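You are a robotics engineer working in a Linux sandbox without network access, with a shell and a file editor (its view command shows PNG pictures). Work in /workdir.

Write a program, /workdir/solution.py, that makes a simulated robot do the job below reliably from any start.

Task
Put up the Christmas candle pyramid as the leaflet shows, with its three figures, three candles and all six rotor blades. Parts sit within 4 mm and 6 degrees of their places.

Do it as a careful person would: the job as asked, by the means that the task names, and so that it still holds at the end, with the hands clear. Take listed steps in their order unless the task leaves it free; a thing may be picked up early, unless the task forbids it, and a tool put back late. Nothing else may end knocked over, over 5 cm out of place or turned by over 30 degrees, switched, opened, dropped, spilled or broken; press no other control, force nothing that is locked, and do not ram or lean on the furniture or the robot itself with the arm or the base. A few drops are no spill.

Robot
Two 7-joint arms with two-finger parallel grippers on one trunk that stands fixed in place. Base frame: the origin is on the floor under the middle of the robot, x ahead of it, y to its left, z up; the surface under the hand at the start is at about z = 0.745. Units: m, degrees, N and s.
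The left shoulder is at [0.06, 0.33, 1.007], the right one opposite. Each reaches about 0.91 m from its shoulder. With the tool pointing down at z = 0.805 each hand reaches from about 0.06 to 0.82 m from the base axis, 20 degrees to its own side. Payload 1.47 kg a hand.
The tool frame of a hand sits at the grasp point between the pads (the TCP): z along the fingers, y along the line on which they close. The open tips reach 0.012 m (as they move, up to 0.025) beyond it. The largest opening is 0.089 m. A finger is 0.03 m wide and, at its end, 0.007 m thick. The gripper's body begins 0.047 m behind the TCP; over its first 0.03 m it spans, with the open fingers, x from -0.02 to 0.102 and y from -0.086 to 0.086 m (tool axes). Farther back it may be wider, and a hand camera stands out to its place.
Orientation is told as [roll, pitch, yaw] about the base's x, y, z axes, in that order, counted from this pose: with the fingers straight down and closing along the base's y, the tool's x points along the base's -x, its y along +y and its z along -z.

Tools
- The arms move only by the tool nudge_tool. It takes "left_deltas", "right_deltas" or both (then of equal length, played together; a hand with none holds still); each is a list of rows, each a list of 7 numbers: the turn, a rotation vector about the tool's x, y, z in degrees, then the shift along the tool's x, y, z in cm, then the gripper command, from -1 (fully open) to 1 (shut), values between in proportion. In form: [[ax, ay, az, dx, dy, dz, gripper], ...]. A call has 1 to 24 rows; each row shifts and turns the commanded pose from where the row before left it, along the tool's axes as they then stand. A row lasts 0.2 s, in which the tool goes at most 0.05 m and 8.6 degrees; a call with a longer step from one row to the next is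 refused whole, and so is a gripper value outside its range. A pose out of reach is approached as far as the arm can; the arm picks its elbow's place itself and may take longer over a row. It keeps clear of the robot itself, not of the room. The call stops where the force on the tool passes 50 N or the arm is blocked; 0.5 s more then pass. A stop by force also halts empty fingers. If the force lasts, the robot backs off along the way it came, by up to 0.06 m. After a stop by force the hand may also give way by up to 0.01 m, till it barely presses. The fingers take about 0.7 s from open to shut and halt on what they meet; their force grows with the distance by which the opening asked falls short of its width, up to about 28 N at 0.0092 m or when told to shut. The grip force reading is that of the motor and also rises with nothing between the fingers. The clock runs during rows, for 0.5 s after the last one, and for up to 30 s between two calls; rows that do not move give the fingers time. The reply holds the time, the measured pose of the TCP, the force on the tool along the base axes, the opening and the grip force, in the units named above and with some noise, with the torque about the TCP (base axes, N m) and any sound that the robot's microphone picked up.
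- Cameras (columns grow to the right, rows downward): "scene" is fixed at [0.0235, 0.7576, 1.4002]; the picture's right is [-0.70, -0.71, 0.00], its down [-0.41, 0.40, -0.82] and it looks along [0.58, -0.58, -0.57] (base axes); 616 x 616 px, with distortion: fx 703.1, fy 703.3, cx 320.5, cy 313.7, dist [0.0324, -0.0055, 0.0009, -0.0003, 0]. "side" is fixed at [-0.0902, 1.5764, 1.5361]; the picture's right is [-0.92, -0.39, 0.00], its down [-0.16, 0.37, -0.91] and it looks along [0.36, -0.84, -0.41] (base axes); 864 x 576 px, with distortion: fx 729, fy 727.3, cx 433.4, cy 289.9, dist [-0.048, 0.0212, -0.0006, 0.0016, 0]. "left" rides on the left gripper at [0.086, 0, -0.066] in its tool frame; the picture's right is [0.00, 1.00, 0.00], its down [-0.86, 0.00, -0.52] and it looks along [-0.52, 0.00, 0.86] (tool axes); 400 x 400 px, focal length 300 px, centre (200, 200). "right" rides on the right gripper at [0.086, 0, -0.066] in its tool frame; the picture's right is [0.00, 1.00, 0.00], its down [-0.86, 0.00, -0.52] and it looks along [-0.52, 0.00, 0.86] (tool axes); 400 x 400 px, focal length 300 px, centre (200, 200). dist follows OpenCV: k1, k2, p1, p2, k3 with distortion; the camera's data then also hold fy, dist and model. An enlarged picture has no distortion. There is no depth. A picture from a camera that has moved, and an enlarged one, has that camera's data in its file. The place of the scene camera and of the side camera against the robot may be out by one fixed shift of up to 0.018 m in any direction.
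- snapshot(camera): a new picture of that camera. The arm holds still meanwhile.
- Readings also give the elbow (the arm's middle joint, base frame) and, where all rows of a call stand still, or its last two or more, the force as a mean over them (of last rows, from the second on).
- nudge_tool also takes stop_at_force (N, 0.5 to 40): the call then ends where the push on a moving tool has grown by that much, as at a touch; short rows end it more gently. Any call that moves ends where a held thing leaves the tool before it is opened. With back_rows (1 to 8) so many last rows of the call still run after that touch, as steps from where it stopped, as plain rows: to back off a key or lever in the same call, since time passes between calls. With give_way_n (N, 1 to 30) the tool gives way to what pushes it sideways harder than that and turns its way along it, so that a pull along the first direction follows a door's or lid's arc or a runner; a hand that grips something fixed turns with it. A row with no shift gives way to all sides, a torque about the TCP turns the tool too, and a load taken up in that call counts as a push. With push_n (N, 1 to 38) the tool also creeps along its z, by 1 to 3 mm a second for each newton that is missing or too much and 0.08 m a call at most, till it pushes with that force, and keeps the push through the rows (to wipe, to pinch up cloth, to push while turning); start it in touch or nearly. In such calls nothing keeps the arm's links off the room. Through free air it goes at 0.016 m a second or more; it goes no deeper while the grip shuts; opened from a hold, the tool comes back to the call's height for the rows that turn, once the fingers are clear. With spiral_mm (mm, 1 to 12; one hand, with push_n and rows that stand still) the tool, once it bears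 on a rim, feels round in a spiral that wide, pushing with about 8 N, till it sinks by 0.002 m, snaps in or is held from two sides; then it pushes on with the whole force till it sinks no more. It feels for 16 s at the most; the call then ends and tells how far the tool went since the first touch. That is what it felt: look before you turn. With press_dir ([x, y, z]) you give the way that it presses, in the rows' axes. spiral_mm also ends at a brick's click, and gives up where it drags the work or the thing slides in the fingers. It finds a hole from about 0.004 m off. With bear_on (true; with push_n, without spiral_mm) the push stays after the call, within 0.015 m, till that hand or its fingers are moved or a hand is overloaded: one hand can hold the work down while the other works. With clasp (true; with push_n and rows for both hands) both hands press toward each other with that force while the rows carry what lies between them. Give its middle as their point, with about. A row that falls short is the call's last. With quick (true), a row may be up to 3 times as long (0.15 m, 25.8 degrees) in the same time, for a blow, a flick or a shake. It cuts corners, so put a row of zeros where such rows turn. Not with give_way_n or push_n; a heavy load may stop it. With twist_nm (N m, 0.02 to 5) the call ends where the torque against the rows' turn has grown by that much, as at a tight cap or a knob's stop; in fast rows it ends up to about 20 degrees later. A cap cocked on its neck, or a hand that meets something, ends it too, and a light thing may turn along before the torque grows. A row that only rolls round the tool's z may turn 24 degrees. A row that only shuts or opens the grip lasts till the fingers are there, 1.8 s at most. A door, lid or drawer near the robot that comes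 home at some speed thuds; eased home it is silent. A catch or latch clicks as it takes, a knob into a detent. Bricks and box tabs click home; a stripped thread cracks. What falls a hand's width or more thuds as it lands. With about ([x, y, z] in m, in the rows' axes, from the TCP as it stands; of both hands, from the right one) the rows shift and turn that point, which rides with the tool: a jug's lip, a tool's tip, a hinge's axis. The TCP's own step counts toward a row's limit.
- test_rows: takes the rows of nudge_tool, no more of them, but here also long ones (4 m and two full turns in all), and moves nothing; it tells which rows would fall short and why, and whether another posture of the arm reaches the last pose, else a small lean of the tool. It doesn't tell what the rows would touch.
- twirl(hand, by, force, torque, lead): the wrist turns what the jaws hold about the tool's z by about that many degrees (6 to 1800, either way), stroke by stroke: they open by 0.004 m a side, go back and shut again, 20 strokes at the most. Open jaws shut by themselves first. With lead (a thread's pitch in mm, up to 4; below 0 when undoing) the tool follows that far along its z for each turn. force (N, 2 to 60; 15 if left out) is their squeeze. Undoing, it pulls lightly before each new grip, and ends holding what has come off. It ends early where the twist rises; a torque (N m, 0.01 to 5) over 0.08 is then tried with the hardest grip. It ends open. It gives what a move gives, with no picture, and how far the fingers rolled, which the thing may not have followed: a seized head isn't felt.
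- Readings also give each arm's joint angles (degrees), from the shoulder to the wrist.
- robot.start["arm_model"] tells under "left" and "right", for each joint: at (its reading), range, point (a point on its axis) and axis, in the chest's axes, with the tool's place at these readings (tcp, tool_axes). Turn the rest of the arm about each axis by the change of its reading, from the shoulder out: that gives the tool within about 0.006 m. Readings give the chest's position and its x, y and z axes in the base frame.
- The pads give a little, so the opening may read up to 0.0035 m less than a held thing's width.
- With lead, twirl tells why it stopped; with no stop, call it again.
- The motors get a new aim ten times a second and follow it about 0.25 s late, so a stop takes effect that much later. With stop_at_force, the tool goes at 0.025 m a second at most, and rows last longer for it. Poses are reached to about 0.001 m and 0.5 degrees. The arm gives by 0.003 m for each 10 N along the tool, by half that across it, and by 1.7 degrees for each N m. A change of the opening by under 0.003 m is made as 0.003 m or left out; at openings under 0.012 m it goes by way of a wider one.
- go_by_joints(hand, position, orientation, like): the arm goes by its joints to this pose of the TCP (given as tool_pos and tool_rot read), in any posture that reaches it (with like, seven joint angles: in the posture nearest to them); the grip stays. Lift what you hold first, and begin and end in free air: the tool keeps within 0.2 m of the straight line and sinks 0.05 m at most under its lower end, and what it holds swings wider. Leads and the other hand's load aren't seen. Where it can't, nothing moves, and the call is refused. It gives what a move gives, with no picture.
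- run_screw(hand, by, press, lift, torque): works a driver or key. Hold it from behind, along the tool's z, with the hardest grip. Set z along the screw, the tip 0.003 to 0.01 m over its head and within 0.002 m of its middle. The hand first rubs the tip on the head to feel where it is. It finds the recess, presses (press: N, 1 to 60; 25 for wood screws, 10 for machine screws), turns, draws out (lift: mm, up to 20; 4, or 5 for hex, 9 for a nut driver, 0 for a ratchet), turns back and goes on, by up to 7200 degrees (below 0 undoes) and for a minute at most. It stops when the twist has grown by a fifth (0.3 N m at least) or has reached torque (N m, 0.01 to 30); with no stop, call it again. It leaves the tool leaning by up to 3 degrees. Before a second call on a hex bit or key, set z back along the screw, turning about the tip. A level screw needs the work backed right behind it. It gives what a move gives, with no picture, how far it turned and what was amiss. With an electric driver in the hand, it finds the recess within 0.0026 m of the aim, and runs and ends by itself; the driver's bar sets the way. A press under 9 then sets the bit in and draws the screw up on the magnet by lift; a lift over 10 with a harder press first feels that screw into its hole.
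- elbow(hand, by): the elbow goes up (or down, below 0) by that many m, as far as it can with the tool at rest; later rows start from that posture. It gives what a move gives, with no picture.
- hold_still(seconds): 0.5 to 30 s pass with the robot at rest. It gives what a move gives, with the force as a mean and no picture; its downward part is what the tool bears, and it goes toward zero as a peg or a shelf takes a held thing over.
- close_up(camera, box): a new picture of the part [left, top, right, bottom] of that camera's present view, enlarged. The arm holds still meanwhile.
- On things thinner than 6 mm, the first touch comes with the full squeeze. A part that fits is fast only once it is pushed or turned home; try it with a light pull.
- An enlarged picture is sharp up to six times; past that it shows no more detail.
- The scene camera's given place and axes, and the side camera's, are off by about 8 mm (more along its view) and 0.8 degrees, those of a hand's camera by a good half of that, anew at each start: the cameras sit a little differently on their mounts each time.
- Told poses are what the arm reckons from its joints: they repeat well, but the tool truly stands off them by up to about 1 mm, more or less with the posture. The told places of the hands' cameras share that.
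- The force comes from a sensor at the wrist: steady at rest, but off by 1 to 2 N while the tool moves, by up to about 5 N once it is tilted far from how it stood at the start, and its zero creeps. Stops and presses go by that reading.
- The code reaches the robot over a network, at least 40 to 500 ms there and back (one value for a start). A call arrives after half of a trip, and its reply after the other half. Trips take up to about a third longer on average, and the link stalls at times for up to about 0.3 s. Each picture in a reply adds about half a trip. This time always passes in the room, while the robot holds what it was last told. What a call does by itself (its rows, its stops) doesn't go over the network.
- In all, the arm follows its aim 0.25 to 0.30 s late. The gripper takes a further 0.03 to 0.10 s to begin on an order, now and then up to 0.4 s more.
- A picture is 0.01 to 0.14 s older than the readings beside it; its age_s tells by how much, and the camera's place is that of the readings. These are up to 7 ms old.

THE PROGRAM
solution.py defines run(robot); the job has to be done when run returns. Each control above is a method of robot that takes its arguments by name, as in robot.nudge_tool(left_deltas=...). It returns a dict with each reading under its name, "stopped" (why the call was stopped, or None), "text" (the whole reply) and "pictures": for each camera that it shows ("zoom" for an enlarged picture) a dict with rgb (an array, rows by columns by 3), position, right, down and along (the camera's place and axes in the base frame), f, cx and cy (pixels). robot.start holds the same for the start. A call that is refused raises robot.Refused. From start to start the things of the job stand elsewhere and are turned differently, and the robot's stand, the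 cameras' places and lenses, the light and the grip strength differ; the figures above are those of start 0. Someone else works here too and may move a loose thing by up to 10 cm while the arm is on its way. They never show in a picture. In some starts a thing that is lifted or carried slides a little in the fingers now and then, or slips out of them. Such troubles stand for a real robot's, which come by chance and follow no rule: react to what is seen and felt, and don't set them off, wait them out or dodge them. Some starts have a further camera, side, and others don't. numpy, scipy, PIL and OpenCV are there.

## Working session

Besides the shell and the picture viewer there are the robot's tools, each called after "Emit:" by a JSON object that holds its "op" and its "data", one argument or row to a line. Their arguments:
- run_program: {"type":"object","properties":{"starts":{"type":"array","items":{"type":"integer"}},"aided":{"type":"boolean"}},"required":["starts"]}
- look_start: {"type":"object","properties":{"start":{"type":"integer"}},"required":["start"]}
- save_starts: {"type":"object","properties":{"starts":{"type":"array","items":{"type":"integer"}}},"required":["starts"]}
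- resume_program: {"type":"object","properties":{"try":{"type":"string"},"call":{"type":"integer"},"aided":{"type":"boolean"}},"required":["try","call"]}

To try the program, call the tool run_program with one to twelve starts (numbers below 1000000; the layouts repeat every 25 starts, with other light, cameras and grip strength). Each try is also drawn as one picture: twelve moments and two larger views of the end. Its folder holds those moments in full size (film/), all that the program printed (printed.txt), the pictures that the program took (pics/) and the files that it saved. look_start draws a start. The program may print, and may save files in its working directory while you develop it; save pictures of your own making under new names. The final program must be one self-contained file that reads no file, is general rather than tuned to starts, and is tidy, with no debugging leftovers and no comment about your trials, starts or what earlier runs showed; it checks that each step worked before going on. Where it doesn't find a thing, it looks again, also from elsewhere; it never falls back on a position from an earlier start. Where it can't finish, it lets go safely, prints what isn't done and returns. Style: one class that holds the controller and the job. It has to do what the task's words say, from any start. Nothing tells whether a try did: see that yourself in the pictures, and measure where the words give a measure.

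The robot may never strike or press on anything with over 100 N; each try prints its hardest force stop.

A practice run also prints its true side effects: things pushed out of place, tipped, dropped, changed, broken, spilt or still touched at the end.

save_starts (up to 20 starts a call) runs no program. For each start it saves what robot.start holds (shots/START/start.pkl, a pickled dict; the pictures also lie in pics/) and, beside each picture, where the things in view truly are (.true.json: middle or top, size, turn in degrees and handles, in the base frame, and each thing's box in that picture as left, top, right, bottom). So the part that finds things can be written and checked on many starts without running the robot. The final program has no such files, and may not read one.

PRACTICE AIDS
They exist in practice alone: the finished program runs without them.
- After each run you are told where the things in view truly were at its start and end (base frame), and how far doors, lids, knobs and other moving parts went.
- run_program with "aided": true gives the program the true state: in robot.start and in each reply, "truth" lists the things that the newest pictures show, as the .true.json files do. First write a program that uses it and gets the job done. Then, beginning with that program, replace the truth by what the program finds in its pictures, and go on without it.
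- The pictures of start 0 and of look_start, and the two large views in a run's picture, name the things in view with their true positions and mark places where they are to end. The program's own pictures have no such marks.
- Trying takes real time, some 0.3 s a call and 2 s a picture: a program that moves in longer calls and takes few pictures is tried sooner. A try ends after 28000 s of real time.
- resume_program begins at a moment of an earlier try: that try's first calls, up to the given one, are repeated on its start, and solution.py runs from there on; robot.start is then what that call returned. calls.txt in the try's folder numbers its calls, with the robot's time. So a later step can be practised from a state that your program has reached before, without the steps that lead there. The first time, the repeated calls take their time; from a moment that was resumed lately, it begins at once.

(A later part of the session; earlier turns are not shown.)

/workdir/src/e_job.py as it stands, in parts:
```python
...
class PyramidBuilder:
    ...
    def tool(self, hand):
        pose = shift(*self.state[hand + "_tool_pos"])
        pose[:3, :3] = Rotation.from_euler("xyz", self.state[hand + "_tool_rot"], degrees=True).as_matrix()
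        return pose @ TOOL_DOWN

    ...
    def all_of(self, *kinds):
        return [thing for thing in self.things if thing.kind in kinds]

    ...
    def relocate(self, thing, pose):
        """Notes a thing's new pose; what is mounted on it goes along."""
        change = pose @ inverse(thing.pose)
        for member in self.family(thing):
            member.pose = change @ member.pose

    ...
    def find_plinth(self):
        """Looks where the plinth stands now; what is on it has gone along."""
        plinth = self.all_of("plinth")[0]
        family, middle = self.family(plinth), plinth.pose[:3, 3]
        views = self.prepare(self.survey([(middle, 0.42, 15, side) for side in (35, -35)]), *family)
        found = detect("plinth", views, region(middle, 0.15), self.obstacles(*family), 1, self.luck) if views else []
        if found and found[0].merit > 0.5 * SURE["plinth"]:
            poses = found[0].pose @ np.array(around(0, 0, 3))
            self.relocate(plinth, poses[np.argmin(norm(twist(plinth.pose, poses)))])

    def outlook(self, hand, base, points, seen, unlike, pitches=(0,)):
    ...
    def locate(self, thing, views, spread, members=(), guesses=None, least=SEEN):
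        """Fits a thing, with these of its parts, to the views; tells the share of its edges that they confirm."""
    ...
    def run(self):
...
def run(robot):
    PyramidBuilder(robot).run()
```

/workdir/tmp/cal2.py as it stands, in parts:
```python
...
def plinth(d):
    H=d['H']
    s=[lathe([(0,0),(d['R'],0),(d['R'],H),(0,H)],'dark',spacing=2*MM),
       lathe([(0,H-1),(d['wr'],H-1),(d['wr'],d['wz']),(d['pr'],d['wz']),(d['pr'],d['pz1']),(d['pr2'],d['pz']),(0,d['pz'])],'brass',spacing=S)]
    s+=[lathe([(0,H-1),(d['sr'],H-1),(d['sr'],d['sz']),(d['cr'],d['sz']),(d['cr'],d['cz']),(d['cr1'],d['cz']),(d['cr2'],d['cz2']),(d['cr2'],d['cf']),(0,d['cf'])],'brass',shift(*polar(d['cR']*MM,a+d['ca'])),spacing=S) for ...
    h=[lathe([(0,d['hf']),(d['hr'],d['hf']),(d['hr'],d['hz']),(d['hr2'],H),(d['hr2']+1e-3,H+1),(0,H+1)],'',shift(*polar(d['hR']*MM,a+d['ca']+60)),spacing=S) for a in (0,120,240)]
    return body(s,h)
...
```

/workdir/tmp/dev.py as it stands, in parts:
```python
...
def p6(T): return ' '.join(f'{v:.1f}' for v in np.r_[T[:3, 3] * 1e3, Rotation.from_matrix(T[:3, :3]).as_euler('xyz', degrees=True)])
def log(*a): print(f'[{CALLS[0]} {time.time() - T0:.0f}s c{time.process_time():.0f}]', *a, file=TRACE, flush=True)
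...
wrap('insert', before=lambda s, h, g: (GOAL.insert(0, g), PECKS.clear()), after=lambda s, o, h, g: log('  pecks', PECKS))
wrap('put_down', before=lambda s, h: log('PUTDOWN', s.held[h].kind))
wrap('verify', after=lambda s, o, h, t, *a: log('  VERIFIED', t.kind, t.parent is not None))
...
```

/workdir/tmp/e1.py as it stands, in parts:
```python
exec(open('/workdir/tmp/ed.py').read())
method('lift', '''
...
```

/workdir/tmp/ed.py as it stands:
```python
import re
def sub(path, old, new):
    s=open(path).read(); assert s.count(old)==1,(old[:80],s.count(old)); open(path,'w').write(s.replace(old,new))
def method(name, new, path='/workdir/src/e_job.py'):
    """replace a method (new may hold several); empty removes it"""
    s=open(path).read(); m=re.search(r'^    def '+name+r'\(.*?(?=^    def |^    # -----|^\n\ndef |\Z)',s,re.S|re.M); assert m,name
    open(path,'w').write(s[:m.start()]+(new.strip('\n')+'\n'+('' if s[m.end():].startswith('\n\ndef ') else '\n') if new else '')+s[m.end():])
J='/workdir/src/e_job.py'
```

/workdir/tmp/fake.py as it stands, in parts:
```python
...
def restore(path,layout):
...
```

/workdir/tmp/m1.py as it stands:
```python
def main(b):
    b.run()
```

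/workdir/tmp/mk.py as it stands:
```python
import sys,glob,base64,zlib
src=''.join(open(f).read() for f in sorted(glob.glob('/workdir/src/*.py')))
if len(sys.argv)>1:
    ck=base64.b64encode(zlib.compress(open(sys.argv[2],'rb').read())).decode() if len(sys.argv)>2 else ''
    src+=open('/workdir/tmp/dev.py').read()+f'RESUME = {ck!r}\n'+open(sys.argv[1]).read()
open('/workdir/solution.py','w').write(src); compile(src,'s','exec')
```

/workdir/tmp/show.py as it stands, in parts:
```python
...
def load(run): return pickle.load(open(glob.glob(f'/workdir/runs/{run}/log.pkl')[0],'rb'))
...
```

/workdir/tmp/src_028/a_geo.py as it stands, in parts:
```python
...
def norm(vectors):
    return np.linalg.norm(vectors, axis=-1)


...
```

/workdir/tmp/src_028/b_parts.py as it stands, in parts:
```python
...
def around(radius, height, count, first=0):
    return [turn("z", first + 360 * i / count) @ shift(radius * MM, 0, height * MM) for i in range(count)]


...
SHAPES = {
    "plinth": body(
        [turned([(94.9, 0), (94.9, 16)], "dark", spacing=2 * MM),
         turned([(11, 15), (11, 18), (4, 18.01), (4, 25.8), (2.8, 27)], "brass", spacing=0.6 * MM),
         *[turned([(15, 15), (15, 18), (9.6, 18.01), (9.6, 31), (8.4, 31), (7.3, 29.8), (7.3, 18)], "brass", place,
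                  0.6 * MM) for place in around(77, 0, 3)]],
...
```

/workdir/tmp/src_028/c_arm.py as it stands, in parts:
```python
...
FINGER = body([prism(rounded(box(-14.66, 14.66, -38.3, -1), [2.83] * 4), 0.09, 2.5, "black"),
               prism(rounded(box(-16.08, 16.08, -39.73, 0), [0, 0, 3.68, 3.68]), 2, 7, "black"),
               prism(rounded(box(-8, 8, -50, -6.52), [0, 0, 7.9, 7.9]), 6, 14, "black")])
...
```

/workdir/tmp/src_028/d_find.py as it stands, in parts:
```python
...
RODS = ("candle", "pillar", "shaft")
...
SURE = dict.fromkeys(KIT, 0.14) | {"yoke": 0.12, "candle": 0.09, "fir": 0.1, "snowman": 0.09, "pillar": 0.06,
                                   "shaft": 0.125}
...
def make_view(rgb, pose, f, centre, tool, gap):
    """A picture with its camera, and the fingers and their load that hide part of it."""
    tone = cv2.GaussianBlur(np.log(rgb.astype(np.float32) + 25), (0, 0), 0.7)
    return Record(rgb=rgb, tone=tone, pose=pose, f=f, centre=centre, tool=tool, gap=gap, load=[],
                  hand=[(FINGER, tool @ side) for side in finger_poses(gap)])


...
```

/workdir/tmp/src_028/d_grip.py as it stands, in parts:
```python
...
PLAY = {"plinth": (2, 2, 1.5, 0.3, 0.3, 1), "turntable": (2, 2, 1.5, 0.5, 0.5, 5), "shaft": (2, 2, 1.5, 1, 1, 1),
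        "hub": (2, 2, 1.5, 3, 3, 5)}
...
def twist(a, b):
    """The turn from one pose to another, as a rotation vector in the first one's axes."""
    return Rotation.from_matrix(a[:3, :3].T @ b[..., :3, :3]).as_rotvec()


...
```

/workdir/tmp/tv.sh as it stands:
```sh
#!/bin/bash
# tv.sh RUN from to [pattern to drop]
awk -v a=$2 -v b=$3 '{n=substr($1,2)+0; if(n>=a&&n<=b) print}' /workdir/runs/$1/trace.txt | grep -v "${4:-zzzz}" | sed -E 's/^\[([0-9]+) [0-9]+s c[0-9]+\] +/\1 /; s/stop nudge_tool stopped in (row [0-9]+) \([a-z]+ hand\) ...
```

```bash
cd /workdir; sed -n 60,307p src/d_find.py
```

```text
def study(view, wood):
    """Gives a view its maps: colours, edges by direction (coarse to fine), and what the hand leaves free."""
    tint = tints(view) - wood
    colours = [np.exp(-0.5 * np.sum(((tint - np.clip(tint, *np.transpose(ranges))) / [0.025, 0.05, 0.15]) ** 2, -1))
               for ranges in COLOURS.values()]
    right, down = (cv2.Sobel(view.tone, cv2.CV_32F, *order) / 4 for order in ((1, 0), (0, 1)))
    slopes = [norm(right * np.sin(angle) - down * np.cos(angle)) for angle in np.arange(8) * np.pi / 8]
    peak = cv2.dilate(np.max(slopes, 0), np.ones((3, 3), np.uint8)) + 1e-6
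    edges = []
    for across, lengthwise in zip(slopes, np.roll(slopes, 4, 0)):
        strength = np.maximum(across - 1.5 * lengthwise, 0) ** 2
        edges.append((strength / (strength + 0.06 ** 2) * (across / peak) ** 3).astype(np.float32))
    levels = []
    for width in (4, 2, 1):
        wide = [cv2.GaussianBlur(cv2.dilate(e, np.ones((2 * width - 1,) * 2, np.uint8)), (0, 0), 0.6 * width)
                for e in edges]
        levels.append([e - 0.6 * cv2.GaussianBlur(e, (0, 0), 3 + 3 * width) for e in wide])
    free = np.ones(view.rgb.shape[:2], np.uint8)
    knuckles = hand_balls(view.gap)[len(HAND_BALLS):].reshape(2, -1, 4)
    for (_, pose), balls in zip(view.hand, knuckles[::-1]):
        rims = (balls[:, None, :3] + 1.4 * balls[:, None, 3:] * SIGHT_LINES).reshape(-1, 3)
        for points in (apply(pose, FINGER_POINTS), apply(view.tool, rims)):
            blank(free, view, points)
    for shape, pose in view.load:
        blank(free, view, apply(pose, shape.skin))
    free = cv2.erode(free, np.ones((7, 7), np.uint8), borderValue=0)
    view.maps = Record(colours=np.float16(colours), edges=np.float16(levels), free=free)


def explain(view, thing):
    """Takes the edges and the face of a known thing out of the search for others."""
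    if thing.kind == "leaflet":
        blank(view.maps.free, view, apply(thing.pose, thing.shape.edges[:, 0]))
    points, ways = visible_edges(view, thing.shape, thing.pose, (), 3000)
    pixels = project(view, points)
    bins = heading(project(view, points + MM * ways) - pixels) / 22.5
    height, width = view.maps.free.shape
    for direction in range(8):
        x, y = np.round(pixels[np.abs((bins - direction + 4) % 8 - 4) < 1.4]).astype(int).T
        away = np.ones((height, width), np.uint8)
        away[y, x] = 0
        away = cv2.distanceTransform(away, cv2.DIST_L2, 3) - (3 if "tray" in thing.kind else 0)
        for level, reach in zip(view.maps.edges, (5, 3.5, 2.5)):
            level[direction][away < reach] = 0
    for colour in set(thing.shape.colours):
        pixels = project(view, apply(thing.pose, thing.shape.skin[thing.shape.colours == colour]))
        x, y = np.round(pixels[framed(view, pixels)]).astype(int).T
        face = np.zeros((height, width), np.uint8)
        face[y, x] = 1
        chances = view.maps.colours[list(COLOURS).index(colour)]
        np.minimum(chances, 1 - 0.65 * cv2.dilate(face, np.ones((7, 7), np.uint8)), chances, casting="unsafe")


def main_colour(shape):
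    names, counts = np.unique(shape.colours, return_counts=True)
    return names[np.argmax(counts)]


def probes(shape, lines):
    """Test points for each sight line: just outside the outline, on the faces, and on the edges (in pairs)."""
    if not hasattr(shape, "probes"):
        shape.probes = np.full((len(SIGHT_LINES), 4, PROBES, 3), np.nan, np.float32)
        shape.labels = np.full((len(SIGHT_LINES), 2, PROBES), list(COLOURS).index(main_colour(shape)))
    luck, alone = np.random.default_rng(0), [(shape, np.eye(4))]
    for line in np.unique(lines[np.isnan(shape.probes[lines, 0, 0, 0])]):
        way = SIGHT_LINES[line]
        eye, edges = shape.middle + 2 * way, shape.edges
        weight = norm(np.cross(edges[:, 1], way)) * ((edges[:, 2] @ way) * (edges[:, 3] @ way) <= 0)
        edges = edges[luck.choice(len(edges), 3 * PROBES, p=weight / weight.sum())]
        halo = edges[:, 0] + unit(np.cross(edges[:, 1], way)) * luck.choice([-5 * MM, 5 * MM], (len(edges), 1))
        halo = halo[~hidden(halo - 2 * shape.radius * unit(eye - halo), eye, alone)]
        edges = edges[~hidden(edges[:, 0], eye, alone)]
        faces = luck.choice(len(shape.skin), 6 * PROBES)
        faces = faces[luck.random(len(faces)) < shape.distance(shape.skin[faces] + 1.5 * MM * way) / (1.5 * MM) + 0.02]
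        faces = np.resize(faces[~hidden(shape.skin[faces], eye, alone)], PROBES)
        shape.probes[line] = [np.resize(points, (PROBES, 3))
                              for points in (halo, shape.skin[faces], edges[:, 0], edges[:, 0] + MM * edges[:, 1])]
        shape.labels[line, 1] = [list(COLOURS).index(colour) for colour in shape.colours[faces]]
    return shape.probes, shape.labels


def likeness(shape, poses, views, level):
    """How well the views show the shape at each of the poses, by its outline and its colours."""
    count = PROBES >> (2 - level)
    sums, seen = np.zeros((2, len(poses), 3))
    middles = apply(poses, shape.middle[None])[:, 0]
    for view in views:
        sights, (height, width) = view.pose[:3, 3] - middles, view.maps.free.shape
        shown = np.flatnonzero(framed(view, project(view, middles), -view.f * shape.radius / norm(sights)[:, None]))
        for batch in np.array_split(shown, len(shown) // 3000 + 1):
            lines = np.argmax(np.sum(poses[batch, :3, :3] * sights[batch, :, None], 1) @ SIGHT_LINES.T, 1)
            points, labels = probes(shape, lines)
            points = apply(np.float32(inverse(view.pose) @ poses[batch]),
                           points[lines, :, :count].reshape(-1, 4 * count, 3))
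            scale = float(view.f) / np.maximum(points[..., 2], MM)
            x, y = (np.reshape(points[..., i] * scale + float(view.centre[i]), (-1, 4, count)) for i in (0, 1))
            way = (np.arctan2(y[:, 3] - y[:, 2], x[:, 3] - x[:, 2]) * (8 / np.pi) + 8.5).astype(np.int32) & 7
            spot = (np.clip(y[:, :3] + 0.5, 0, height - 1).astype(np.int32) * width
                    + np.clip(x[:, :3] + 0.5, 0, width - 1).astype(np.int32))
            free = view.maps.free.take(spot)
            values = np.hstack([view.maps.colours.take(labels[lines, :, :count] * (height * width) + spot[:, :2]),
                                view.maps.edges[level].take(way[:, None] * (height * width) + spot[:, 2:])])
            sums[batch] += np.mean(np.float32(values) * free, 2)
            seen[batch] += np.mean(free, 2)
    halo, colour, edge = (sums / (seen + [0.01, 0.25, 0.25])).T
    return (edge + 0.06) * (colour + 0.25) * (1 - 0.7 * halo)


def region(centre, reach, ceiling=0.035, fallen=False):
    """Where to search: how far from a centre, how high above the table, and whether things may lie any way."""
    return Record(centre=centre, reach=reach, ceiling=ceiling, fallen=fallen)


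def resting_turns(kind, count, fallen, luck):
    """Random ways in which a thing of that kind may stand or lie."""
    roll, pitch, lies = np.zeros(count), np.zeros(count), luck.random(count) < 0.6
    if kind == "blade":
        roll[lies] = luck.choice([-32, -32, -32, 148, 58, -122], lies.sum()) + luck.normal(0, 12, lies.sum())
        pitch[lies] = luck.uniform(-8, 14, lies.sum())
    elif kind in FIGURES:
        pitch[lies] = luck.uniform(60, 115, lies.sum())
    elif kind in RODS:
        pitch[lies] = luck.normal(90, 6, lies.sum())
    elif kind not in FIXTURES:
        pitch[lies] = (135 if kind == "hub" else 25) * luck.random(lies.sum()) ** 3
    poses = np.tile(np.eye(4), (count, 1, 1))
    angles = np.c_[roll, pitch, luck.uniform(0, 360, count)]
    poses[:, :3, :3] = Rotation.from_euler("xyz", angles, degrees=True).as_matrix()
    if fallen and kind not in FIXTURES:
        poses[::2, :3, :3] = Rotation.from_quat(luck.normal(size=(len(poses[::2]), 4))).as_matrix()
    return poses


def plausibility(kind, poses):
    """A factor that marks down the tilts at which a thing seldom comes to rest."""
    tilt = angle_between(poses[..., :3, 2], UP)
    if kind == "blade":
        return np.where(tilt < 100, 1.0, 0.8)
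    lying = (kind in FIGURES + RODS) & (tilt > 58) & (tilt < 120)
    return np.where((tilt < 9) | lying, 1.0, 0.65)


def lowest(shape, poses):
    """How far above the table the shape's lowest point is at each pose."""
    if not hasattr(shape, "hull"):
        shape.hull = shape.skin[np.unique(np.argmax(shape.skin @ np.vstack([SIGHT_LINES, -UP]).T, 0))]
    return (poses[..., 2, :3] @ shape.hull.T).min(-1) + poses[..., 2, 3] - TABLE


def first_poses(kind, views, count, where, luck):
    """Resting poses that put a point of the thing on a pixel of its colour, near an edge."""
    shape, poses = SHAPES[kind], resting_turns(kind, count, where.fallen, luck)
    colour = main_colour(shape)
    weights = []
    for view in views:
        chance = np.float32(view.maps.colours[list(COLOURS).index(colour)]) ** 3
        # A patch far larger than the thing gets no more guesses than a patch of its size.
        size = int(4 * shape.radius * view.f / (view.pose[2, 3] - TABLE))
        weights.append(chance * view.maps.free * np.clip(np.float32(view.maps.edges[0]).max(0), 0.01, 0.3)
                       / (0.05 + cv2.blur(chance, (size, size))))
    weights = np.array(weights, float) + 1e-9
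    index, y, x = np.unravel_index(luck.choice(weights.size, count, p=weights.ravel() / weights.sum()), weights.shape)
    heights = where.ceiling * luck.random(count) ** (1.5 if where.fallen else 3)
    poses[:, 2, 3] = (kind not in FIXTURES) * heights - lowest(shape, poses)
    points = apply(poses, luck.choice(shape.skin[shape.colours == colour], (count, 1)))[:, 0]
    for i, view in enumerate(views):
        mine, eye = index == i, view.pose[:3, 3]
        rays = np.c_[(np.c_[x[mine], y[mine]] - view.centre) / view.f, np.ones(mine.sum())] @ view.pose[:3, :3].T
        poses[mine, :3, 3] += eye + rays * (points[mine, 2:] - eye[2]) / np.minimum(rays[:, 2:], -0.05) - points[mine]
    return poses


def candidates(kind, views, where, luck):
    """The likeliest poses of things of one kind in a region, bred from random guesses."""
    shape = SHAPES[kind]
    poses = first_poses(kind, views, 120000 if where.fallen else 30000, where, luck)
    tilts = 0.0 if kind in FIXTURES else 1.0
    for scatter, level, kept, brood in ((8, 0, 400, 16), (5, 0, 200, 24), (3.5, 0, 120, 30), (2.5, 1, 80, 40),
                                        (1.8, 1, 50, 50), (1.2, 1, 40, 60), (0.8, 2, 30, 60), (0, 2, 30, 0)):
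        middles = apply(poses, shape.middle[None])[:, 0]
        lift = lowest(shape, poses)
        ahead = (norm(middles[:, :2]) > 0.36) & (middles[:, :2] @ unit(where.centre[:2]) > 0.22)
        near = np.flatnonzero(ahead & (norm((middles - where.centre)[:, :2]) < where.reach)
                              & (lift > -4 * MM) & (lift < where.ceiling))
        poses, middles = poses[near], middles[near]
        scores = likeness(shape, poses, views, level) * plausibility(kind, poses)
        order = np.argsort(-scores)[:40 * kept]
        niches = np.c_[middles[order, :2] / (8 * MM + 0.1 * shape.radius), 1.6 * poses[order, :3, 2]]
        if kind == "blade" or kind in FIXTURES:
            niches = np.c_[niches, 1.6 * poses[order, :2, 0]]
        best = order[np.sort(np.unique(np.round(niches), axis=0, return_index=True)[1])[:kept]]
        if not brood or not len(best):
            return poses[best]
        parents, pivots = np.repeat(poses[best], brood, 0), np.repeat(middles[best], brood, 0)
        steps = luck.normal(0, scatter * MM, (len(parents), 6)) * luck.uniform(0.3, 1.2, (len(parents), 1))
        steps *= [1, 1, 0.2 + 0.6 * tilts, tilts, tilts, 1]
        turns = Rotation.from_rotvec(steps[:, 3:] * 1.5 / shape.radius).as_matrix()
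        parents[:, :3, :3] = turns @ parents[:, :3, :3]
        parents[:, :3, 3] = (turns @ (parents[:, :3, 3] - pivots)[..., None])[..., 0] + pivots + steps[:, :3]
        poses = np.vstack([poses[best], parents])


def overlap(shape, pose, things):
    """The share of a shape's surface that lies on or inside other things."""
    points = apply(pose, shape.skin[::len(shape.skin) // 300 + 1])
    return np.mean(clearance(dots(points)[:, None], things, 0.01, table=False) < 1.0 * MM)


def appraise(kind, pose, views, known):
    """The thing that the views show near a guessed pose, with the merit of the find."""
    shape, tilts = SHAPES[kind], 0.2 if kind in FIXTURES else 4
    sights = [(view, shape, np.eye(4)) for view in views
              if framed(view, project(view, apply(pose, shape.middle)), -view.f * shape.radius / 0.4)]
    pose, support = fit(sights, pose, (2, 2, 3, tilts, tilts, 3),
                        others=[(thing.shape, thing.pose) for thing in known if thing.kind not in FIXTURES])
    merit = support * likeness(shape, pose[None], views, 2)[0] * plausibility(kind, pose)
    return Record(kind=kind, shape=shape, pose=pose, merit=merit, parent=None, seat=None, slack=SLACK,
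                  failures=0, moves=0, spins=0, presses=0)


def detect(kind, views, where, known, count, luck):
    """About count things of one kind that the views show apart from the known ones, the clearest first."""
    shape, found, tried = SHAPES[kind], [], []
    for pose in candidates(kind, views, where, luck):
        if len(tried) < 3 + 2 * count and overlap(shape, pose, known + tried) < 0.45:
            tried.append(appraise(kind, pose, views, known))
    tried.sort(key=lambda thing: -thing.merit)
    if kind in TWINS:
        tried += [appraise(kind, thing.pose @ TWINS[kind], views, known) for thing in tried[:count + 1]]
    for thing in sorted(tried, key=lambda thing: -thing.merit):
        borne = clearance(dots(apply(thing.pose, shape.skin)), known) < 12 * MM or lowest(shape, thing.pose) < 0.035
        if borne and overlap(shape, thing.pose, known + found) < 0.45 and lowest(shape, thing.pose) > -5 * MM:
            found.append(thing)
    return found


def in_racks(wanted, views, known):
    """Things of the wanted kinds that the views show in the racks of the known trays, the clearest first."""
    found = []
    for (holder, kinds, places), tray_seen in product(RACKS, known):
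        if tray_seen.kind != holder:
            continue
        for kind, place in product([kind for kind in kinds if kind in wanted], places):
            thing = appraise(kind, tray_seen.pose @ place, views, known)
            off = inverse(tray_seen.pose @ place) @ thing.pose
            if thing.merit > 0.6 * SURE[kind] and norm(off[:3, 3]) < 6 * MM and angle_between(off[:3, 2], UP) < 8:
                found.append(thing)
    return sorted(found, key=lambda thing: -thing.merit)
```

```bash
cd /workdir; cat > tmp/e2.py <<'EOF'
exec(open('/workdir/tmp/ed.py').read())
sub(J,'''        if found and found[0].merit > 0.5 * SURE["plinth"]:
            poses = found[0].pose @ np.array(around(0, 0, 3))
            self.relocate(plinth, poses[np.argmin(norm(twist(plinth.pose, poses)))])
''','''        guesses = [plinth.pose] + [min(thing.pose @ np.array(around(0, 0, 3)),
                                       key=lambda pose: norm(twist(plinth.pose, pose))) for thing in found]
        self.locate(plinth, views, PLAY["plinth"], [part for part in family if part.kind in RODS], guesses)
''')
EOF
python3 tmp/e2.py
grep -l "plinth is not where" runs/02[0-8]*/trace.txt
cat > tmp/t2.py <<'EOF'
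exec(open('/workdir/tmp/fake.py').read())
SH=dict(SHAPES,finger=FINGER)
def vw(L,n):
    d=L['pics'][n]; v=make_view(cv2.imdecode(d['jpg'],1),d['pose'],d['f'],d['centre'],d['tool'],d['gap']); v.n=n; v.side=d['hand']; v.load=[(SH[d['load'][0]],v.tool@d['load'][1])] if d['load'] else []; return v
import re
for f in sorted(glob.glob('runs/02[0-8]*/trace.txt')):
    T=open(f).read(); run=os.path.dirname(f)
    for m in re.finditer(r'\[(\d+) .*detect plinth \[(\d+), (\d+)\].*\n.*plinth is not where',T):
        call=int(m[1]); L=pickle.load(open(run+'/log.pkl','rb'))
        ck=max(int(re.findall(r'\d+',c)[-1]) for c in glob.glob(run+'/ck*.pkl') if int(re.findall(r'\d+',c)[-1])<call)
        r,b=restore(f'{run}/ck{ck}.pkl',int(run.split('start')[1]))
        b.survey=lambda shots: [vw(L,int(m[2])),vw(L,int(m[3]))]
        old=b.locate
        def loc(*a): s=old(*a); print('  support',round(s,2),len(a[-1])); return s
        b.locate=loc
        p=b.all_of('plinth')[0]; print(run,p6(p.pose)); b.find_plinth(); print('   ->',p6(p.pose))
EOF
OMP_NUM_THREADS=1 python3 tmp/t2.py; awk 'length>120' src/*.py
```

```text
runs/026_start41/trace.txt
runs/028_start56/trace.txt
runs/028_start58/trace.txt
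runs/028_start59/trace.txt
runs/026_start41 [ 577.54   18.15  744.87   -0.15    0.16 -167.45]
  support 0.55 4
   -> [ 576.31   17.76  745.82    0.31    0.08 -167.33]
runs/028_start56 [685.11  55.97 745.43   0.14   0.6  -22.65]
  support 0.53 3
   -> [683.93  57.69 744.88   0.08   0.07 -23.  ]
runs/028_start58 [690.86 -49.14 745.88  -0.02  -0.16  -8.33]
  support 0.59 4
   -> [694.73 -31.8  745.87  -0.3    0.18  -5.  ]
runs/028_start59 [691.22 102.01 745.39  -0.15   0.05  66.9 ]
  support 0.57 3
   -> [690.64 102.18 745.69  -0.25   0.06  67.01]
        """Lifts the gripped part; if it binds, so that the tray's weight hangs on it, works it loose or sets it back."""
```

```bash
cd /workdir; python3 - <<'EOF'
exec(open('/workdir/tmp/ed.py').read())
sub(J,'''"""Lifts the gripped part; if it binds, so that the tray's weight hangs on it, works it loose or sets it back."""''','''"""Lifts the gripped part; if it binds, so that the tray hangs on it, works it loose or sets it back."""''')
EOF
cat >> tmp/dev.py <<'EOF'
EOF
sed -i "s/^wrap('put_down'/wrap('wriggle', before=lambda s, h: log('WRIGGLE', s.force(h)))\nwrap('put_down'/" tmp/dev.py
python3 tmp/mk.py tmp/m1.py; rm -rf tmp/src_030; cp -r src tmp/src_030
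```

```text
(no output)
```

Emit:
{"op": "run_program", "data": {
  "starts": [83,60,62,63],
  "aided": true
}}

```text
start 83: the program ran to its end; ended at 1438 s after 856 calls; force stops 0; side effects: none; picture: runs/030_start83/film.png
truly, at the start (base frame, m): pyramid plinth middle [0.69, -0.048, 0.76], turned -158.0 degrees; turntable middle [0.603, 0.153, 0.768], turned -91.0 degrees; wooden snowman middle [0.474, -0.146, 0.756], turned 2.0 degrees; wooden fir middle [0.496, -0.346, 0.782], turned -90.0 degrees; wooden fir middle [0.498, -0.535, 0.756], turned 36.0 degrees; slim red candle middle [0.515, -0.187, 0.772], turned -59.0 degrees; turned pillar middle [0.696, 0.314, 0.815], turned -91.0 degrees; slim red candle middle [0.496, -0.305, 0.778], turned -90.0 degrees; turned pillar middle [0.695, 0.254, 0.815], turned -91.0 degrees; slim red candle middle [0.475, -0.431, 0.78], turned -13.0 degrees; turned pillar middle [0.695, 0.194, 0.815], turned -91.0 degrees; pyramid shaft middle [0.694, 0.134, 0.812], turned -91.0 degrees; three-armed yoke middle [0.55, 0.273, 0.755], turned -91.0 degrees; rotor hub middle [0.507, 0.146, 0.774], turned -91.0 degrees; rotor blade middle [0.776, -0.389, 0.752], turned -78.0 degrees; rotor blade middle [0.698, -0.385, 0.767], turned -90.0 degrees
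truly, at the end (base frame, m): pyramid plinth middle [0.69, -0.048, 0.76], turned -158.0 degrees; turntable middle [0.691, -0.048, 0.78], turned -172.0 degrees; wooden snowman middle [0.666, -0.068, 0.795], turned -85.0 degrees; wooden fir middle [0.686, -0.016, 0.796], turned 115.0 degrees; wooden fir middle [0.72, -0.06, 0.796], turned -9.0 degrees; slim red candle middle [0.662, 0.024, 0.79], turned -2.0 degrees; turned pillar middle [0.625, -0.039, 0.814], turned -113.0 degrees; slim red candle middle [0.643, -0.108, 0.79], turned -99.0 degrees; turned pillar middle [0.732, 0.004, 0.814], turned -113.0 degrees; slim red candle middle [0.766, -0.059, 0.79], turned -83.0 degrees; turned pillar middle [0.715, -0.11, 0.813], turned -173.0 degrees; pyramid shaft middle [0.691, -0.048, 0.838], turned -122.0 degrees; three-armed yoke middle [0.701, -0.036, 0.87], turned -38.0 degrees; rotor hub middle [0.691, -0.048, 0.912], turned -22.0 degrees; rotor blade middle [0.682, 0.015, 0.904], turned 98.0 degrees; rotor blade middle [0.742, -0.009, 0.903], turned 38.0 degrees
The pyramid is up.

start 60: the program ran to its end; ended at 1348 s after 852 calls; force stops 0; side effects: none; picture: runs/030_start60/film.png
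truly, at the start (base frame, m): pyramid plinth middle [0.68, -0.022, 0.76], turned -84.0 degrees; turntable middle [0.616, 0.196, 0.768], turned -100.0 degrees; wooden snowman middle [0.496, -0.213, 0.781], turned -90.0 degrees; wooden fir middle [0.544, -0.331, 0.769], turned -123.0 degrees; wooden fir middle [0.496, -0.378, 0.782], turned -90.0 degrees; slim red candle middle [0.519, -0.137, 0.772], turned 95.0 degrees; turned pillar middle [0.736, 0.339, 0.815], turned -100.0 degrees; slim red candle middle [0.496, -0.255, 0.778], turned -90.0 degrees; turned pillar middle [0.725, 0.28, 0.815], turned -100.0 degrees; slim red candle middle [0.458, -0.388, 0.772], turned 67.0 degrees; turned pillar middle [0.714, 0.221, 0.815], turned -100.0 degrees; pyramid shaft middle [0.704, 0.162, 0.812], turned -100.0 degrees; three-armed yoke middle [0.585, 0.324, 0.755], turned -100.0 degrees; rotor hub middle [0.52, 0.205, 0.774], turned -100.0 degrees; rotor blade middle [0.786, -0.328, 0.752], turned -85.0 degrees; rotor blade middle [0.698, -0.335, 0.767], turned -90.0 degrees
truly, at the end (base frame, m): pyramid plinth middle [0.681, -0.022, 0.76], turned -84.0 degrees; turntable middle [0.681, -0.022, 0.78], turned -46.0 degrees; wooden snowman middle [0.673, 0.01, 0.795], turned -31.0 degrees; wooden fir middle [0.712, -0.03, 0.796], turned -164.0 degrees; wooden fir middle [0.658, -0.044, 0.796], turned 92.0 degrees; slim red candle middle [0.712, 0.049, 0.79], turned -6.0 degrees; turned pillar middle [0.654, -0.083, 0.814], turned -128.0 degrees; slim red candle middle [0.605, -0.03, 0.79], turned -100.0 degrees; turned pillar middle [0.641, 0.032, 0.814], turned -99.0 degrees; slim red candle middle [0.726, -0.084, 0.79], turned 10.0 degrees; turned pillar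 middle [0.746, -0.015, 0.814], turned -114.0 degrees; pyramid shaft middle [0.681, -0.022, 0.838], turned -99.0 degrees; three-armed yoke middle [0.674, -0.037, 0.87], turned 156.0 degrees; rotor hub middle [0.68, -0.022, 0.912], turned 13.0 degrees; rotor blade middle [0.618, -0.037, 0.903], turned -167.0 degrees; rotor blade middle [0.661, -0.083, 0.903], turned -107.0 degrees
Setback: the blade did not go in.
The pyramid is up.

start 62: the program ran to its end; ended at 1743 s after 1017 calls; force stops 0; side effects: none; picture: runs/030_start62/film.png
truly, at the start (base frame, m): pyramid plinth middle [0.688, 0.093, 0.76], turned -76.0 degrees; turntable middle [0.608, 0.303, 0.768], turned -90.0 degrees; wooden snowman middle [0.46, 0.016, 0.756], turned 63.0 degrees; wooden fir middle [0.445, -0.31, 0.757], turned 107.0 degrees; wooden fir middle [0.556, -0.359, 0.756], turned 0.0 degrees; slim red candle middle [0.475, -0.091, 0.78], turned -45.0 degrees; turned pillar middle [0.7, 0.465, 0.815], turned -90.0 degrees; slim red candle middle [0.496, -0.154, 0.778], turned -90.0 degrees; turned pillar middle [0.7, 0.405, 0.815], turned -90.0 degrees; slim red candle middle [0.475, -0.234, 0.78], turned -105.0 degrees; turned pillar middle [0.7, 0.345, 0.815], turned -90.0 degrees; pyramid shaft middle [0.7, 0.285, 0.812], turned -90.0 degrees; three-armed yoke middle [0.555, 0.423, 0.755], turned -90.0 degrees; rotor hub middle [0.512, 0.295, 0.774], turned -90.0 degrees; rotor blade middle [0.698, -0.113, 0.767], turned -90.0 degrees; rotor blade middle [0.743, -0.31, 0.752], turned -104.0 degrees
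truly, at the end (base frame, m): pyramid plinth middle [0.688, 0.093, 0.76], turned -76.0 degrees; turntable middle [0.688, 0.093, 0.78], turned -71.0 degrees; wooden snowman middle [0.694, 0.124, 0.795], turned 140.0 degrees; wooden fir middle [0.658, 0.083, 0.796], turned -24.0 degrees; wooden fir middle [0.712, 0.072, 0.796], turned -138.0 degrees; slim red candle middle [0.709, 0.167, 0.79], turned -41.0 degrees; turned pillar middle [0.67, 0.029, 0.814], turned -106.0 degrees; slim red candle middle [0.614, 0.074, 0.79], turned -60.0 degrees; turned pillar middle [0.642, 0.14, 0.814], turned -91.0 degrees; slim red candle middle [0.741, 0.038, 0.79], turned -75.0 degrees; turned pillar middle [0.752, 0.109, 0.814], turned -106.0 degrees; pyramid shaft middle [0.688, 0.093, 0.838], turned -104.0 degrees; three-armed yoke middle [0.704, 0.096, 0.87], turned -76.0 degrees; rotor hub middle [0.687, 0.094, 0.912], turned -178.0 degrees; rotor blade middle [0.657, 0.037, 0.903], turned -118.0 degrees; rotor blade middle [0.654, 0.148, 0.903], turned 122.0 degrees
Setback: the turntable is not where it was.
Setback: the right arm found no free way.
Setback: the blade did not go in.
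Setback: the blade did not go in.
Setback: the blade did not go in.
The pyramid is up.

start 63: the program ran to its end; ended at 1646 s after 1008 calls; force stops 0; side effects: none; picture: runs/030_start63/film.png
truly, at the start (base frame, m): pyramid plinth middle [0.593, 0.15, 0.76], turned -77.0 degrees; turntable middle [0.674, 0.352, 0.768], turned -88.0 degrees; wooden snowman middle [0.546, -0.063, 0.781], turned -90.0 degrees; wooden fir middle [0.588, -0.025, 0.769], turned 146.0 degrees; wooden fir middle [0.729, -0.245, 0.781], turned -105.0 degrees; slim red candle middle [0.527, 0.013, 0.772], turned 92.0 degrees; turned pillar middle [0.761, 0.516, 0.815], turned -88.0 degrees; slim red candle middle [0.506, -0.037, 0.772], turned -116.0 degrees; turned pillar middle [0.762, 0.456, 0.815], turned -88.0 degrees; slim red candle middle [0.685, -0.267, 0.772], turned -27.0 degrees; turned pillar middle [0.764, 0.396, 0.815], turned -88.0 degrees; pyramid shaft middle [0.766, 0.336, 0.812], turned -88.0 degrees; three-armed yoke middle [0.616, 0.47, 0.755], turned -88.0 degrees; rotor hub middle [0.578, 0.341, 0.774], turned -88.0 degrees; rotor blade middle [0.748, -0.063, 0.767], turned -90.0 degrees; rotor blade middle [0.846, -0.125, 0.752], turned -35.0 degrees
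truly, at the end (base frame, m): pyramid plinth middle [0.592, 0.149, 0.76], turned -77.0 degrees; turntable middle [0.592, 0.149, 0.78], turned -92.0 degrees; wooden snowman middle [0.607, 0.12, 0.795], turned -106.0 degrees; wooden fir middle [0.609, 0.176, 0.796], turned 67.0 degrees; wooden fir middle [0.56, 0.151, 0.796], turned -101.0 degrees; slim red candle middle [0.615, 0.223, 0.79], turned 36.0 degrees; turned pillar middle [0.547, 0.197, 0.814], turned -62.0 degrees; slim red candle middle [0.645, 0.094, 0.79], turned 157.0 degrees; turned pillar middle [0.656, 0.165, 0.814], turned -91.0 degrees; slim red candle middle [0.517, 0.131, 0.79], turned -39.0 degrees; turned pillar middle [0.573, 0.086, 0.814], turned -92.0 degrees; pyramid shaft middle [0.592, 0.149, 0.838], turned -119.0 degrees; three-armed yoke middle [0.608, 0.153, 0.87], turned -76.0 degrees; rotor hub middle [0.592, 0.149, 0.912], turned -178.0 degrees; rotor blade middle [0.558, 0.203, 0.903], turned 122.0 degrees; rotor blade middle [0.656, 0.151, 0.904], turned 2.0 degrees
Setback: the candle did not go in.
Setback: the pillar is not where it was.
Setback: the pillar is not where it was.
Setback: the pillar did not go in.
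Setback: the shaft did not go in.
Setback: no grip suited the yoke as it lay.
Setback: the yoke lies otherwise than it seemed.
The pyramid is up.
```

```bash
cd /workdir; ls runs/030_start62/film | tail -4; python3 - <<'EOF'
from PIL import Image
import glob
im=Image.open('runs/030_start62/film.png'); print(im.size)
for f in sorted(glob.glob('runs/030_start62/film/*'))[-3:]: print(f,Image.open(f).size)
EOF
grep -n "SETBACK\|WRIGGLE\|SOUND\|SHOVE\|PRESS\|PUTDOWN" runs/030_start*/trace.txt | cut -c1-170 | sed 's/runs.030_start//; s/trace.txt//'
```

```text
08_1063s.png
09_1241s.png
10_1527s.png
11_1743s.png
(1280, 1000)
runs/030_start62/film/09_1241s.png (640, 400)
runs/030_start62/film/10_1527s.png (640, 400)
runs/030_start62/film/11_1743s.png (640, 400)
60/:363:[554 1031s c198] PUTDOWN blade
60/:406:[604 1116s c206] SETBACK in place : the blade did not go in
62/:43:[93 346s c118] SETBACK in take : the turntable is not where it was
62/:187:[308 715s c162] WRIGGLE [ 0.5  1.3 -2.2]
62/:210:[349 775s c166] WRIGGLE [ 0.9  0.8 -2.9]
62/:372:[605 1185s c209] SETBACK in move : the right arm found no free way
62/:381:[617 1219s c220] PUTDOWN blade
62/:418:[669 1331s c230] SETBACK in place : the blade did not go in
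62/:461:[715 1444s c237] SETBACK in place : the blade did not go in
62/:508:[772 1587s c243] SETBACK in place : the blade did not go in
62/:509:[773 1589s c243] PUTDOWN blade
63/:257:[379 789s c177] SETBACK in place : the candle did not go in
63/:307:[443 888s c190] SETBACK in take : the pillar is not where it was
63/:338:[492 955s c201] SETBACK in take : the pillar is not where it was
63/:367:[540 1018s c208] SETBACK in place : the pillar did not go in
63/:427:[611 1126s c220] SETBACK in place : the shaft did not go in
63/:462:[651 1203s c228] SETBACK in fetch : no grip suited the yoke as it lay
63/:467:[657 1211s c230] SETBACK in take : the yoke lies otherwise than it seemed
63/:520:[734 1352s c249] PUTDOWN blade
83/:213:[339 744s c162] WRIGGLE [ 0.1  0.5 -2.4]
83/:380:[593 1139s c209] PUTDOWN blade
```

```bash
cd /workdir; W=175 tmp/tv.sh 030_start62 570 800 'detect\|appraise\|hub p' | cut -c1-175 | head -120
```

```text
578 dF [-0.5 -0.1 -0.6]
578 lifted gap 0.0161 F [ 0.7 0.9 -1. ]
582 fit#175 shaft p [115] sup 0.69 by [-0.6 -0.1 -0.1] [-0. -0.2 0. ] -> 688.6 92.6 776.1 -0.0 -0.3 -11.1
582 fit#176 shaft p [115] sup 0.71 by [0. 0.2 0. ] [-0.1 -0.1 0. ] -> 688.7 92.7 776.6 -0.1 -0.4 -11.1
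585 fit#179 shaft p [115, 117] sup 0.75 by [-0.2 -0.6 -0.8] [-0.1 0.1 0. ] -> 688.4 92.0 775.8 -0.2 -0.3 -11.1
585 fit#180 shaft p [115, 117] sup 0.70 by [ 0. -0.1 -0. ] [-0. 0.1 0. ] -> 688.3 91.9 776.6 -0.2 -0.2 -11.1
587 fit#183 shaft p [115, 117, 118] sup 0.71 by [-0.1 0. -0.3] [-0. -0. 0.] -> 688.3 91.9 776.3 -0.2 -0.2 -11.1
588 insert az20 lean14 seat 688.0 92.4 888.5 0.3 0.1 -176.1 from -0.1 -0.5 15.5 -0.0 0.1 -0.1 F [ 0.9 1.2 -0.5]
591 touch row 18 [[0.9, 1.0, 0.2]]
592 inserted True -1.5 0.3 0.6 0.1 0.4 -0.2 F [0.7 1.2 5.4]
592 pecks [[-0.5, 0.1, 0.6], [-1.5, 0.3, 0.6]]
592 letgo gap 0.0161 F [0.7 1.2 5.4]
595 VERIFIED hub True
595 TAKE blade 752.9 -263.9 753.6 -42.7 5.0 -104.2 right cost 9.6 w13 s4 az87 lean51 STOP 531.7 200.5 758.4 -32.0 10.0 -135.0
603 fit#185 blade p [120] sup 0.87 by [-2.4 -2.3 0.1] [0.2 2.7 0.7] -> 750.0 -266.1 753.5 -45.4 4.6 -103.7
603 fit#186 blade p [120] sup 0.84 by [-0.1 -0.2 0. ] [0.2 1.6 0.3] -> 749.7 -266.2 754.1 -47.0 4.4 -103.5
605 fit#187 blade p [120, 121] sup 0.82 by [-0.2 -0. 0.6] [-0.3 1.2 0.1] -> 749.5 -266.2 754.3 -48.1 3.8 -103.5
605 fit#188 blade p [120, 121] sup 0.82 by [ 0. -0. 0.1] [-0.1 0.1 0. ] -> 749.5 -266.2 754.3 -48.2 3.7 -103.5
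605 fit#189 blade p [120, 121] sup 0.67 by [-0. -0. 0.1] [-0.1 -0.2 -0. ] -> 756.9 -268.5 761.3 132.1 3.7 -103.5
605 SETBACK in move : the right arm found no free way
605 TAKE blade 749.5 -266.2 754.3 -48.1 3.8 -103.5 right cost 11.7 w13 s2 az61 lean40 STOP 546.1 168.8 758.4 -32.0 10.0 180.0
608 fit#190 blade p [122] sup 0.88 by [-0.6 0. -0.2] [-0. -1.5 -0.6] -> 749.3 -266.3 754.3 -46.7 4.1 -104.0
610 fit#191 blade p [122, 123] sup 0.89 by [ 0.5 0. -1.5] [ 0.7 -0.6 0.3] -> 749.6 -266.2 753.5 -46.2 4.9 -103.7
610 fit#192 blade p [122, 123] sup 0.87 by [ 0.1 -0. -0. ] [-0. -0.2 0. ] -> 749.6 -266.3 754.3 -46.0 4.9 -103.6
610 fit#193 blade p [122, 123] sup 0.89 by [-0. 0. -0.9] [ 0. 0.1 -0.1] -> 749.6 -266.2 753.5 -46.1 4.9 -103.7
610 fit#194 blade p [122, 123] sup 0.76 by [-0.1 0.1 -0.8] [0.2 0.4 0. ] -> 756.7 -268.6 760.8 133.6 5.0 -103.6
617 dF [ 0. 0. -0.2]
617 lifted gap 0.0112 F [0.6 1.6 0. ]
617 PUTDOWN blade
624 letgo gap 0.0112 F [-0.3 0.5 1.7]
626 TAKE blade 546.4 168.8 756.1 -31.9 9.9 179.9 right cost 4.2 w9 s4 az52 lean40 
632 fit#195 blade p [124] sup 0.89 by [0.4 1.7 0.9] [ 2.4 1.9 -0.7] -> 547.0 169.7 755.6 -34.2 8.0 178.8
634 fit#196 blade p [124, 125] sup 0.88 by [-0. -0.2 0.6] [-1.4 -0.5 -0.2] -> 546.9 169.5 756.5 -32.8 8.6 178.9
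634 fit#197 blade p [124, 125] sup 0.88 by [ 0.2 -0. 0.1] [-0.2 0.2 0.1] -> 547.1 169.5 756.4 -32.6 8.3 179.0
634 fit#198 blade p [124, 125] sup 0.77 by [ 0.1 -0.1 0.2] [-0.1 -0.1 -0.1] -> 545.6 163.7 765.4 147.3 8.6 178.8
641 dF [0. 0.1 0. ]
641 lifted gap 0.0091 F [0.6 1.5 0.2]
646 fit#213 blade p [127] sup 0.67 by [ 0.2 -1.4 0.3] [-0.1 0.6 1.5] -> 633.3 112.0 949.8 0.3 -0.2 -174.4
646 fit#214 blade p [127] sup 0.66 by [-0. -1.8 0.4] [-0.1 1.6 2. ] -> 632.9 111.9 949.1 0.3 -1.2 -174.0
652 fit#216 blade p [129] sup 0.69 by [ 0.9 -0.2 -0.9] [ 0.3 -0.9 -0.1] -> 669.6 92.7 921.5 -0.2 2.1 -177.4
652 fit#217 blade p [129] sup 0.71 by [-1.3 -0.4 -1.5] [-0.3 4.3 0.2] -> 667.1 92.6 916.9 0.2 -3.1 -177.1
653 insert az2 lean14 seat 668.7 93.1 903.0 0.1 0.4 -175.9 from 0.3 0.1 14.6 -0.0 -0.1 -0.2 F [0.4 1. 0.4]
656 touch row 8 [[0.0, 0.8, 1.5]]
659 touch row 9 [[-0.2, 1.0, 1.6]]
662 touch row 9 [[-0.3, 1.1, 1.6]]
665 touch row 8 [[-0.2, 1.0, 1.4]]
668 touch row 9 [[-0.2, 1.2, 1.6]]
669 inserted False 0.1 0.5 26.0 -0.1 -0.2 -0.2 F [0.1 1.1 0.5]
669 pecks [[-0.7, -0.6, 11.7], [-0.4, -0.3, 11.2], [0.3, -0.4, 10.7], [-0.1, -1.7, 11.1], [-0.4, -0.1, 10.7]]
669 SETBACK in place : the blade did not go in
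672 fit#233 blade p [131] sup 0.58 by [ 0.3 -0.8 -0.5] [ 0.2 -0.3 1.4] -> 631.3 113.1 949.0 0.2 -0.3 -174.6
672 fit#234 blade p [131] sup 0.75 by [-6.7 -1. -6.3] [-0.5 4.5 -0. ] -> 623.9 111.6 939.3 0.6 -5.2 -176.1
672 SLID?
680 fit#235 finger p [132] sup 0.49 by [ 2.2 -0.1 0.6] [ 0. -0. -0.] -> 2.3 -0.0 0.6 0.0 -0.0 -0.0
680 fit#236 blade p [131, 132] sup 0.68 by [-0.5 -0.8 -2.3] [ 0.3 -0.9 1.3] -> 630.6 112.9 947.6 0.2 0.3 -174.8
680 fit#237 blade p [131, 132] sup 0.68 by [ 1.1 -0.8 -13. ] [ 1.4 -14.8 1.4] -> 630.6 112.9 947.5 0.1 0.2 -174.7
680 fit#238 blade p [131, 132] sup 0.68 by [-4.5 -1. 7.4] [-0.8 12.9 1.3] -> 630.6 112.9 947.6 0.2 0.3 -174.7
680 fit#239 blade p [131, 132] sup 0.36 by [ 3.7 -0.3 1.5] [-1. 8.8 0.4] -> 622.3 111.5 945.4 1.0 -39.5 -176.3
680 fit#240 blade p [131, 132] sup 0.31 by [-5.7 -1.1 -0.7] [-1.1 8.9 0.1] -> 635.1 112.5 945.6 1.0 20.4 -175.5
680 MEASURED 2 0.5 -0.3 -1.6 -0.2 1.0 1.3
686 fit#242 blade p [134] sup 0.55 by [-0.1 0.1 0.6] [ 0. 0.8 -0.1] -> 669.5 91.5 920.1 -0.1 -0.7 -173.8
686 fit#243 blade p [134] sup 0.75 by [-3. 0.1 -0.9] [-1.3 5. -1.1] -> 666.3 90.5 915.2 0.8 -4.9 -174.9
686 SLID?
687 insert az3 lean15 seat 669.9 92.1 902.7 0.1 0.2 -173.7 from -0.6 0.1 15.8 -0.2 -0.0 -0.1 F [0.1 1.2 0.5]
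690 touch row 8 [[-0.1, 1.2, 1.7]]
693 touch row 7 [[0.0, 1.2, 1.8]]
696 touch row 7 [[-0.2, 1.2, 1.4]]
699 touch row 8 [[-0.1, 1.1, 1.3]]
702 touch row 7 [[-0.1, 1.3, 1.7]]
705 touch row 8 [[0.1, 1.1, 1.7]]
708 touch row 8 [[0.2, 1.4, 1.5]]
711 touch row 8 [[0.1, 1.3, 1.6]]
714 touch row 7 [[0.1, 1.2, 1.7]]
715 inserted False 1.5 -1.1 25.3 0.0 0.3 -0.1 F [0.1 1.2 0.3]
715 pecks [[0.4, -0.5, 10.0], [-1.7, -0.3, 10.8], [0.5, 0.4, 11.0], [-1.1, -1.1, 11.0], [-0.5, 0.1, 10.9], [-2.4, -0.1, 10.9], [-1.7, -0.2, 10.7], [-1.8, 0.6, 10.9], [0.4, -0.
715 SETBACK in place : the blade did not go in
718 fit#260 blade p [136] sup 0.62 by [ 0. -0.3 0.6] [-0.4 0.7 0.1] -> 632.5 110.6 948.5 0.5 0.0 -173.6
718 fit#261 blade p [136] sup 0.72 by [-1.7 -0.1 0. ] [-1.2 3.4 -1.2] -> 630.7 109.7 945.7 1.1 -2.7 -174.9
726 fit#262 finger p [137] sup 0.55 by [2.3 0.2 0.7] [ 0. 0. -0.] -> 2.3 0.3 0.7 0.0 0.0 -0.0
726 fit#263 blade p [136, 137] sup 0.68 by [ 0.1 -0.1 0.5] [-0.2 0.5 -0.1] -> 632.7 110.7 948.6 0.4 0.3 -173.8
726 fit#264 blade p [136, 137] sup 0.66 by [ 2.4 -0. -10.3] [ 1.1 -13.5 0. ] -> 632.7 110.7 948.6 0.4 0.3 -173.8
726 fit#265 blade p [136, 137] sup 0.66 by [-4.6 -0.4 10.3] [-1.4 14.4 -0.2] -> 632.7 110.7 948.6 0.4 0.3 -173.8
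726 fit#266 blade p [136, 137] sup 0.40 by [5.1 0.6 4.9] [-1.8 8.2 -0.8] -> 625.0 109.3 948.7 0.9 -37.5 -175.3
726 fit#267 blade p [136, 137] sup 0.24 by [ 3.7 -0.3 0.2] [-0.5 -2.6 0.2] -> 643.1 111.7 954.3 2.1 33.3 -172.4
726 MEASURED 2 -0.1 0.2 0.1 0.1 -0.5 -0.1
732 fit#270 blade p [139] sup 0.58 by [-0.1 0.1 0.6] [-0. 0.7 -0. ] -> 668.9 92.7 920.5 -0.1 -0.0 -175.2
732 fit#271 blade p [139] sup 0.76 by [-0.5 0.3 3.7] [-1.3 8.8 -1. ] -> 667.7 91.9 917.1 0.6 -8.3 -176.3
732 SLID?
733 insert az2 lean16 seat 669.6 92.5 902.7 0.1 0.4 -175.1 from -0.2 -0.1 15.1 0.0 0.1 -0.1 F [0.2 1.5 0.4]
735 touch row 7 [[-0.1, 1.1, 1.2]]
738 touch row 7 [[0.1, 1.3, 1.3]]
741 touch row 7 [[0.0, 1.1, 1.6]]
744 touch row 7 [[0.0, 1.2, 1.3]]
747 touch row 7 [[-0.2, 1.2, 1.4]]
750 touch row 7 [[-0.1, 1.4, 1.6]]
753 touch row 8 [[0.0, 1.1, 1.4]]
756 touch row 8 [[-0.1, 1.3, 1.6]]
759 touch row 8 [[-0.1, 1.1, 1.5]]
762 touch row 8 [[-0.4, 1.2, 1.6]]
765 touch row 9 [[-0.2, 1.3, 1.5]]
768 touch row 9 [[-0.1, 1.1, 1.2]]
771 touch row 8 [[-0.1, 1.3, 1.6]]
772 inserted False -2.7 1.3 25.0 -0.2 0.2 -0.2 F [0.1 1. 0.5]
772 pecks [[-0.8, -0.0, 10.9], [-1.0, 0.4, 11.0], [0.7, -0.4, 11.0], [0.3, -0.7, 10.9], [0.0, 0.7, 11.2], [-1.5, -0.4, 10.9], [-1.1, -1.3, 10.9], [-1.1, 1.4, 10.6], [0.1, -1.3
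772 SETBACK in place : the blade did not go in
773 PUTDOWN blade
778 touch row 11 [[0.7, 1.8, 0.7]]
778 letgo gap 0.0091 F [0.7 1.8 0.7]
780 TAKE blade 698.2 -66.1 763.9 -1.7 1.3 -90.0 right cost 3.8 w9 s4 az96 lean16 
787 fit#274 blade p [140] sup 0.97 by [0.4 2.5 0.3] [ 0.3 -0.3 1.4] -> 697.5 -63.5 764.5 -1.5 1.7 -88.6
789 fit#275 blade p [140, 141] sup 0.92 by [0.2 0.1 0.8] [ 1.1 -2.4 -0.6] -> 698.2 -63.4 766.1 1.0 2.7 -89.1
796 dF [ 0. -0.3 -0.5]
796 lifted gap 0.0091 F [0.2 1. 0.1]
800 fit#290 blade p [143] sup 0.53 by [ 0.1 0.8 -0.7] [ 0.3 -0.2 -0. ] -> 644.7 55.9 948.1 0.7 0.4 -115.2
800 fit#291 blade p [143] sup 0.50 by [ 1.4 -0.3 -1.4] [-0.1 -0.1 1.9] -> 644.6 55.4 947.0 0.7 -0.0 -113.3
```

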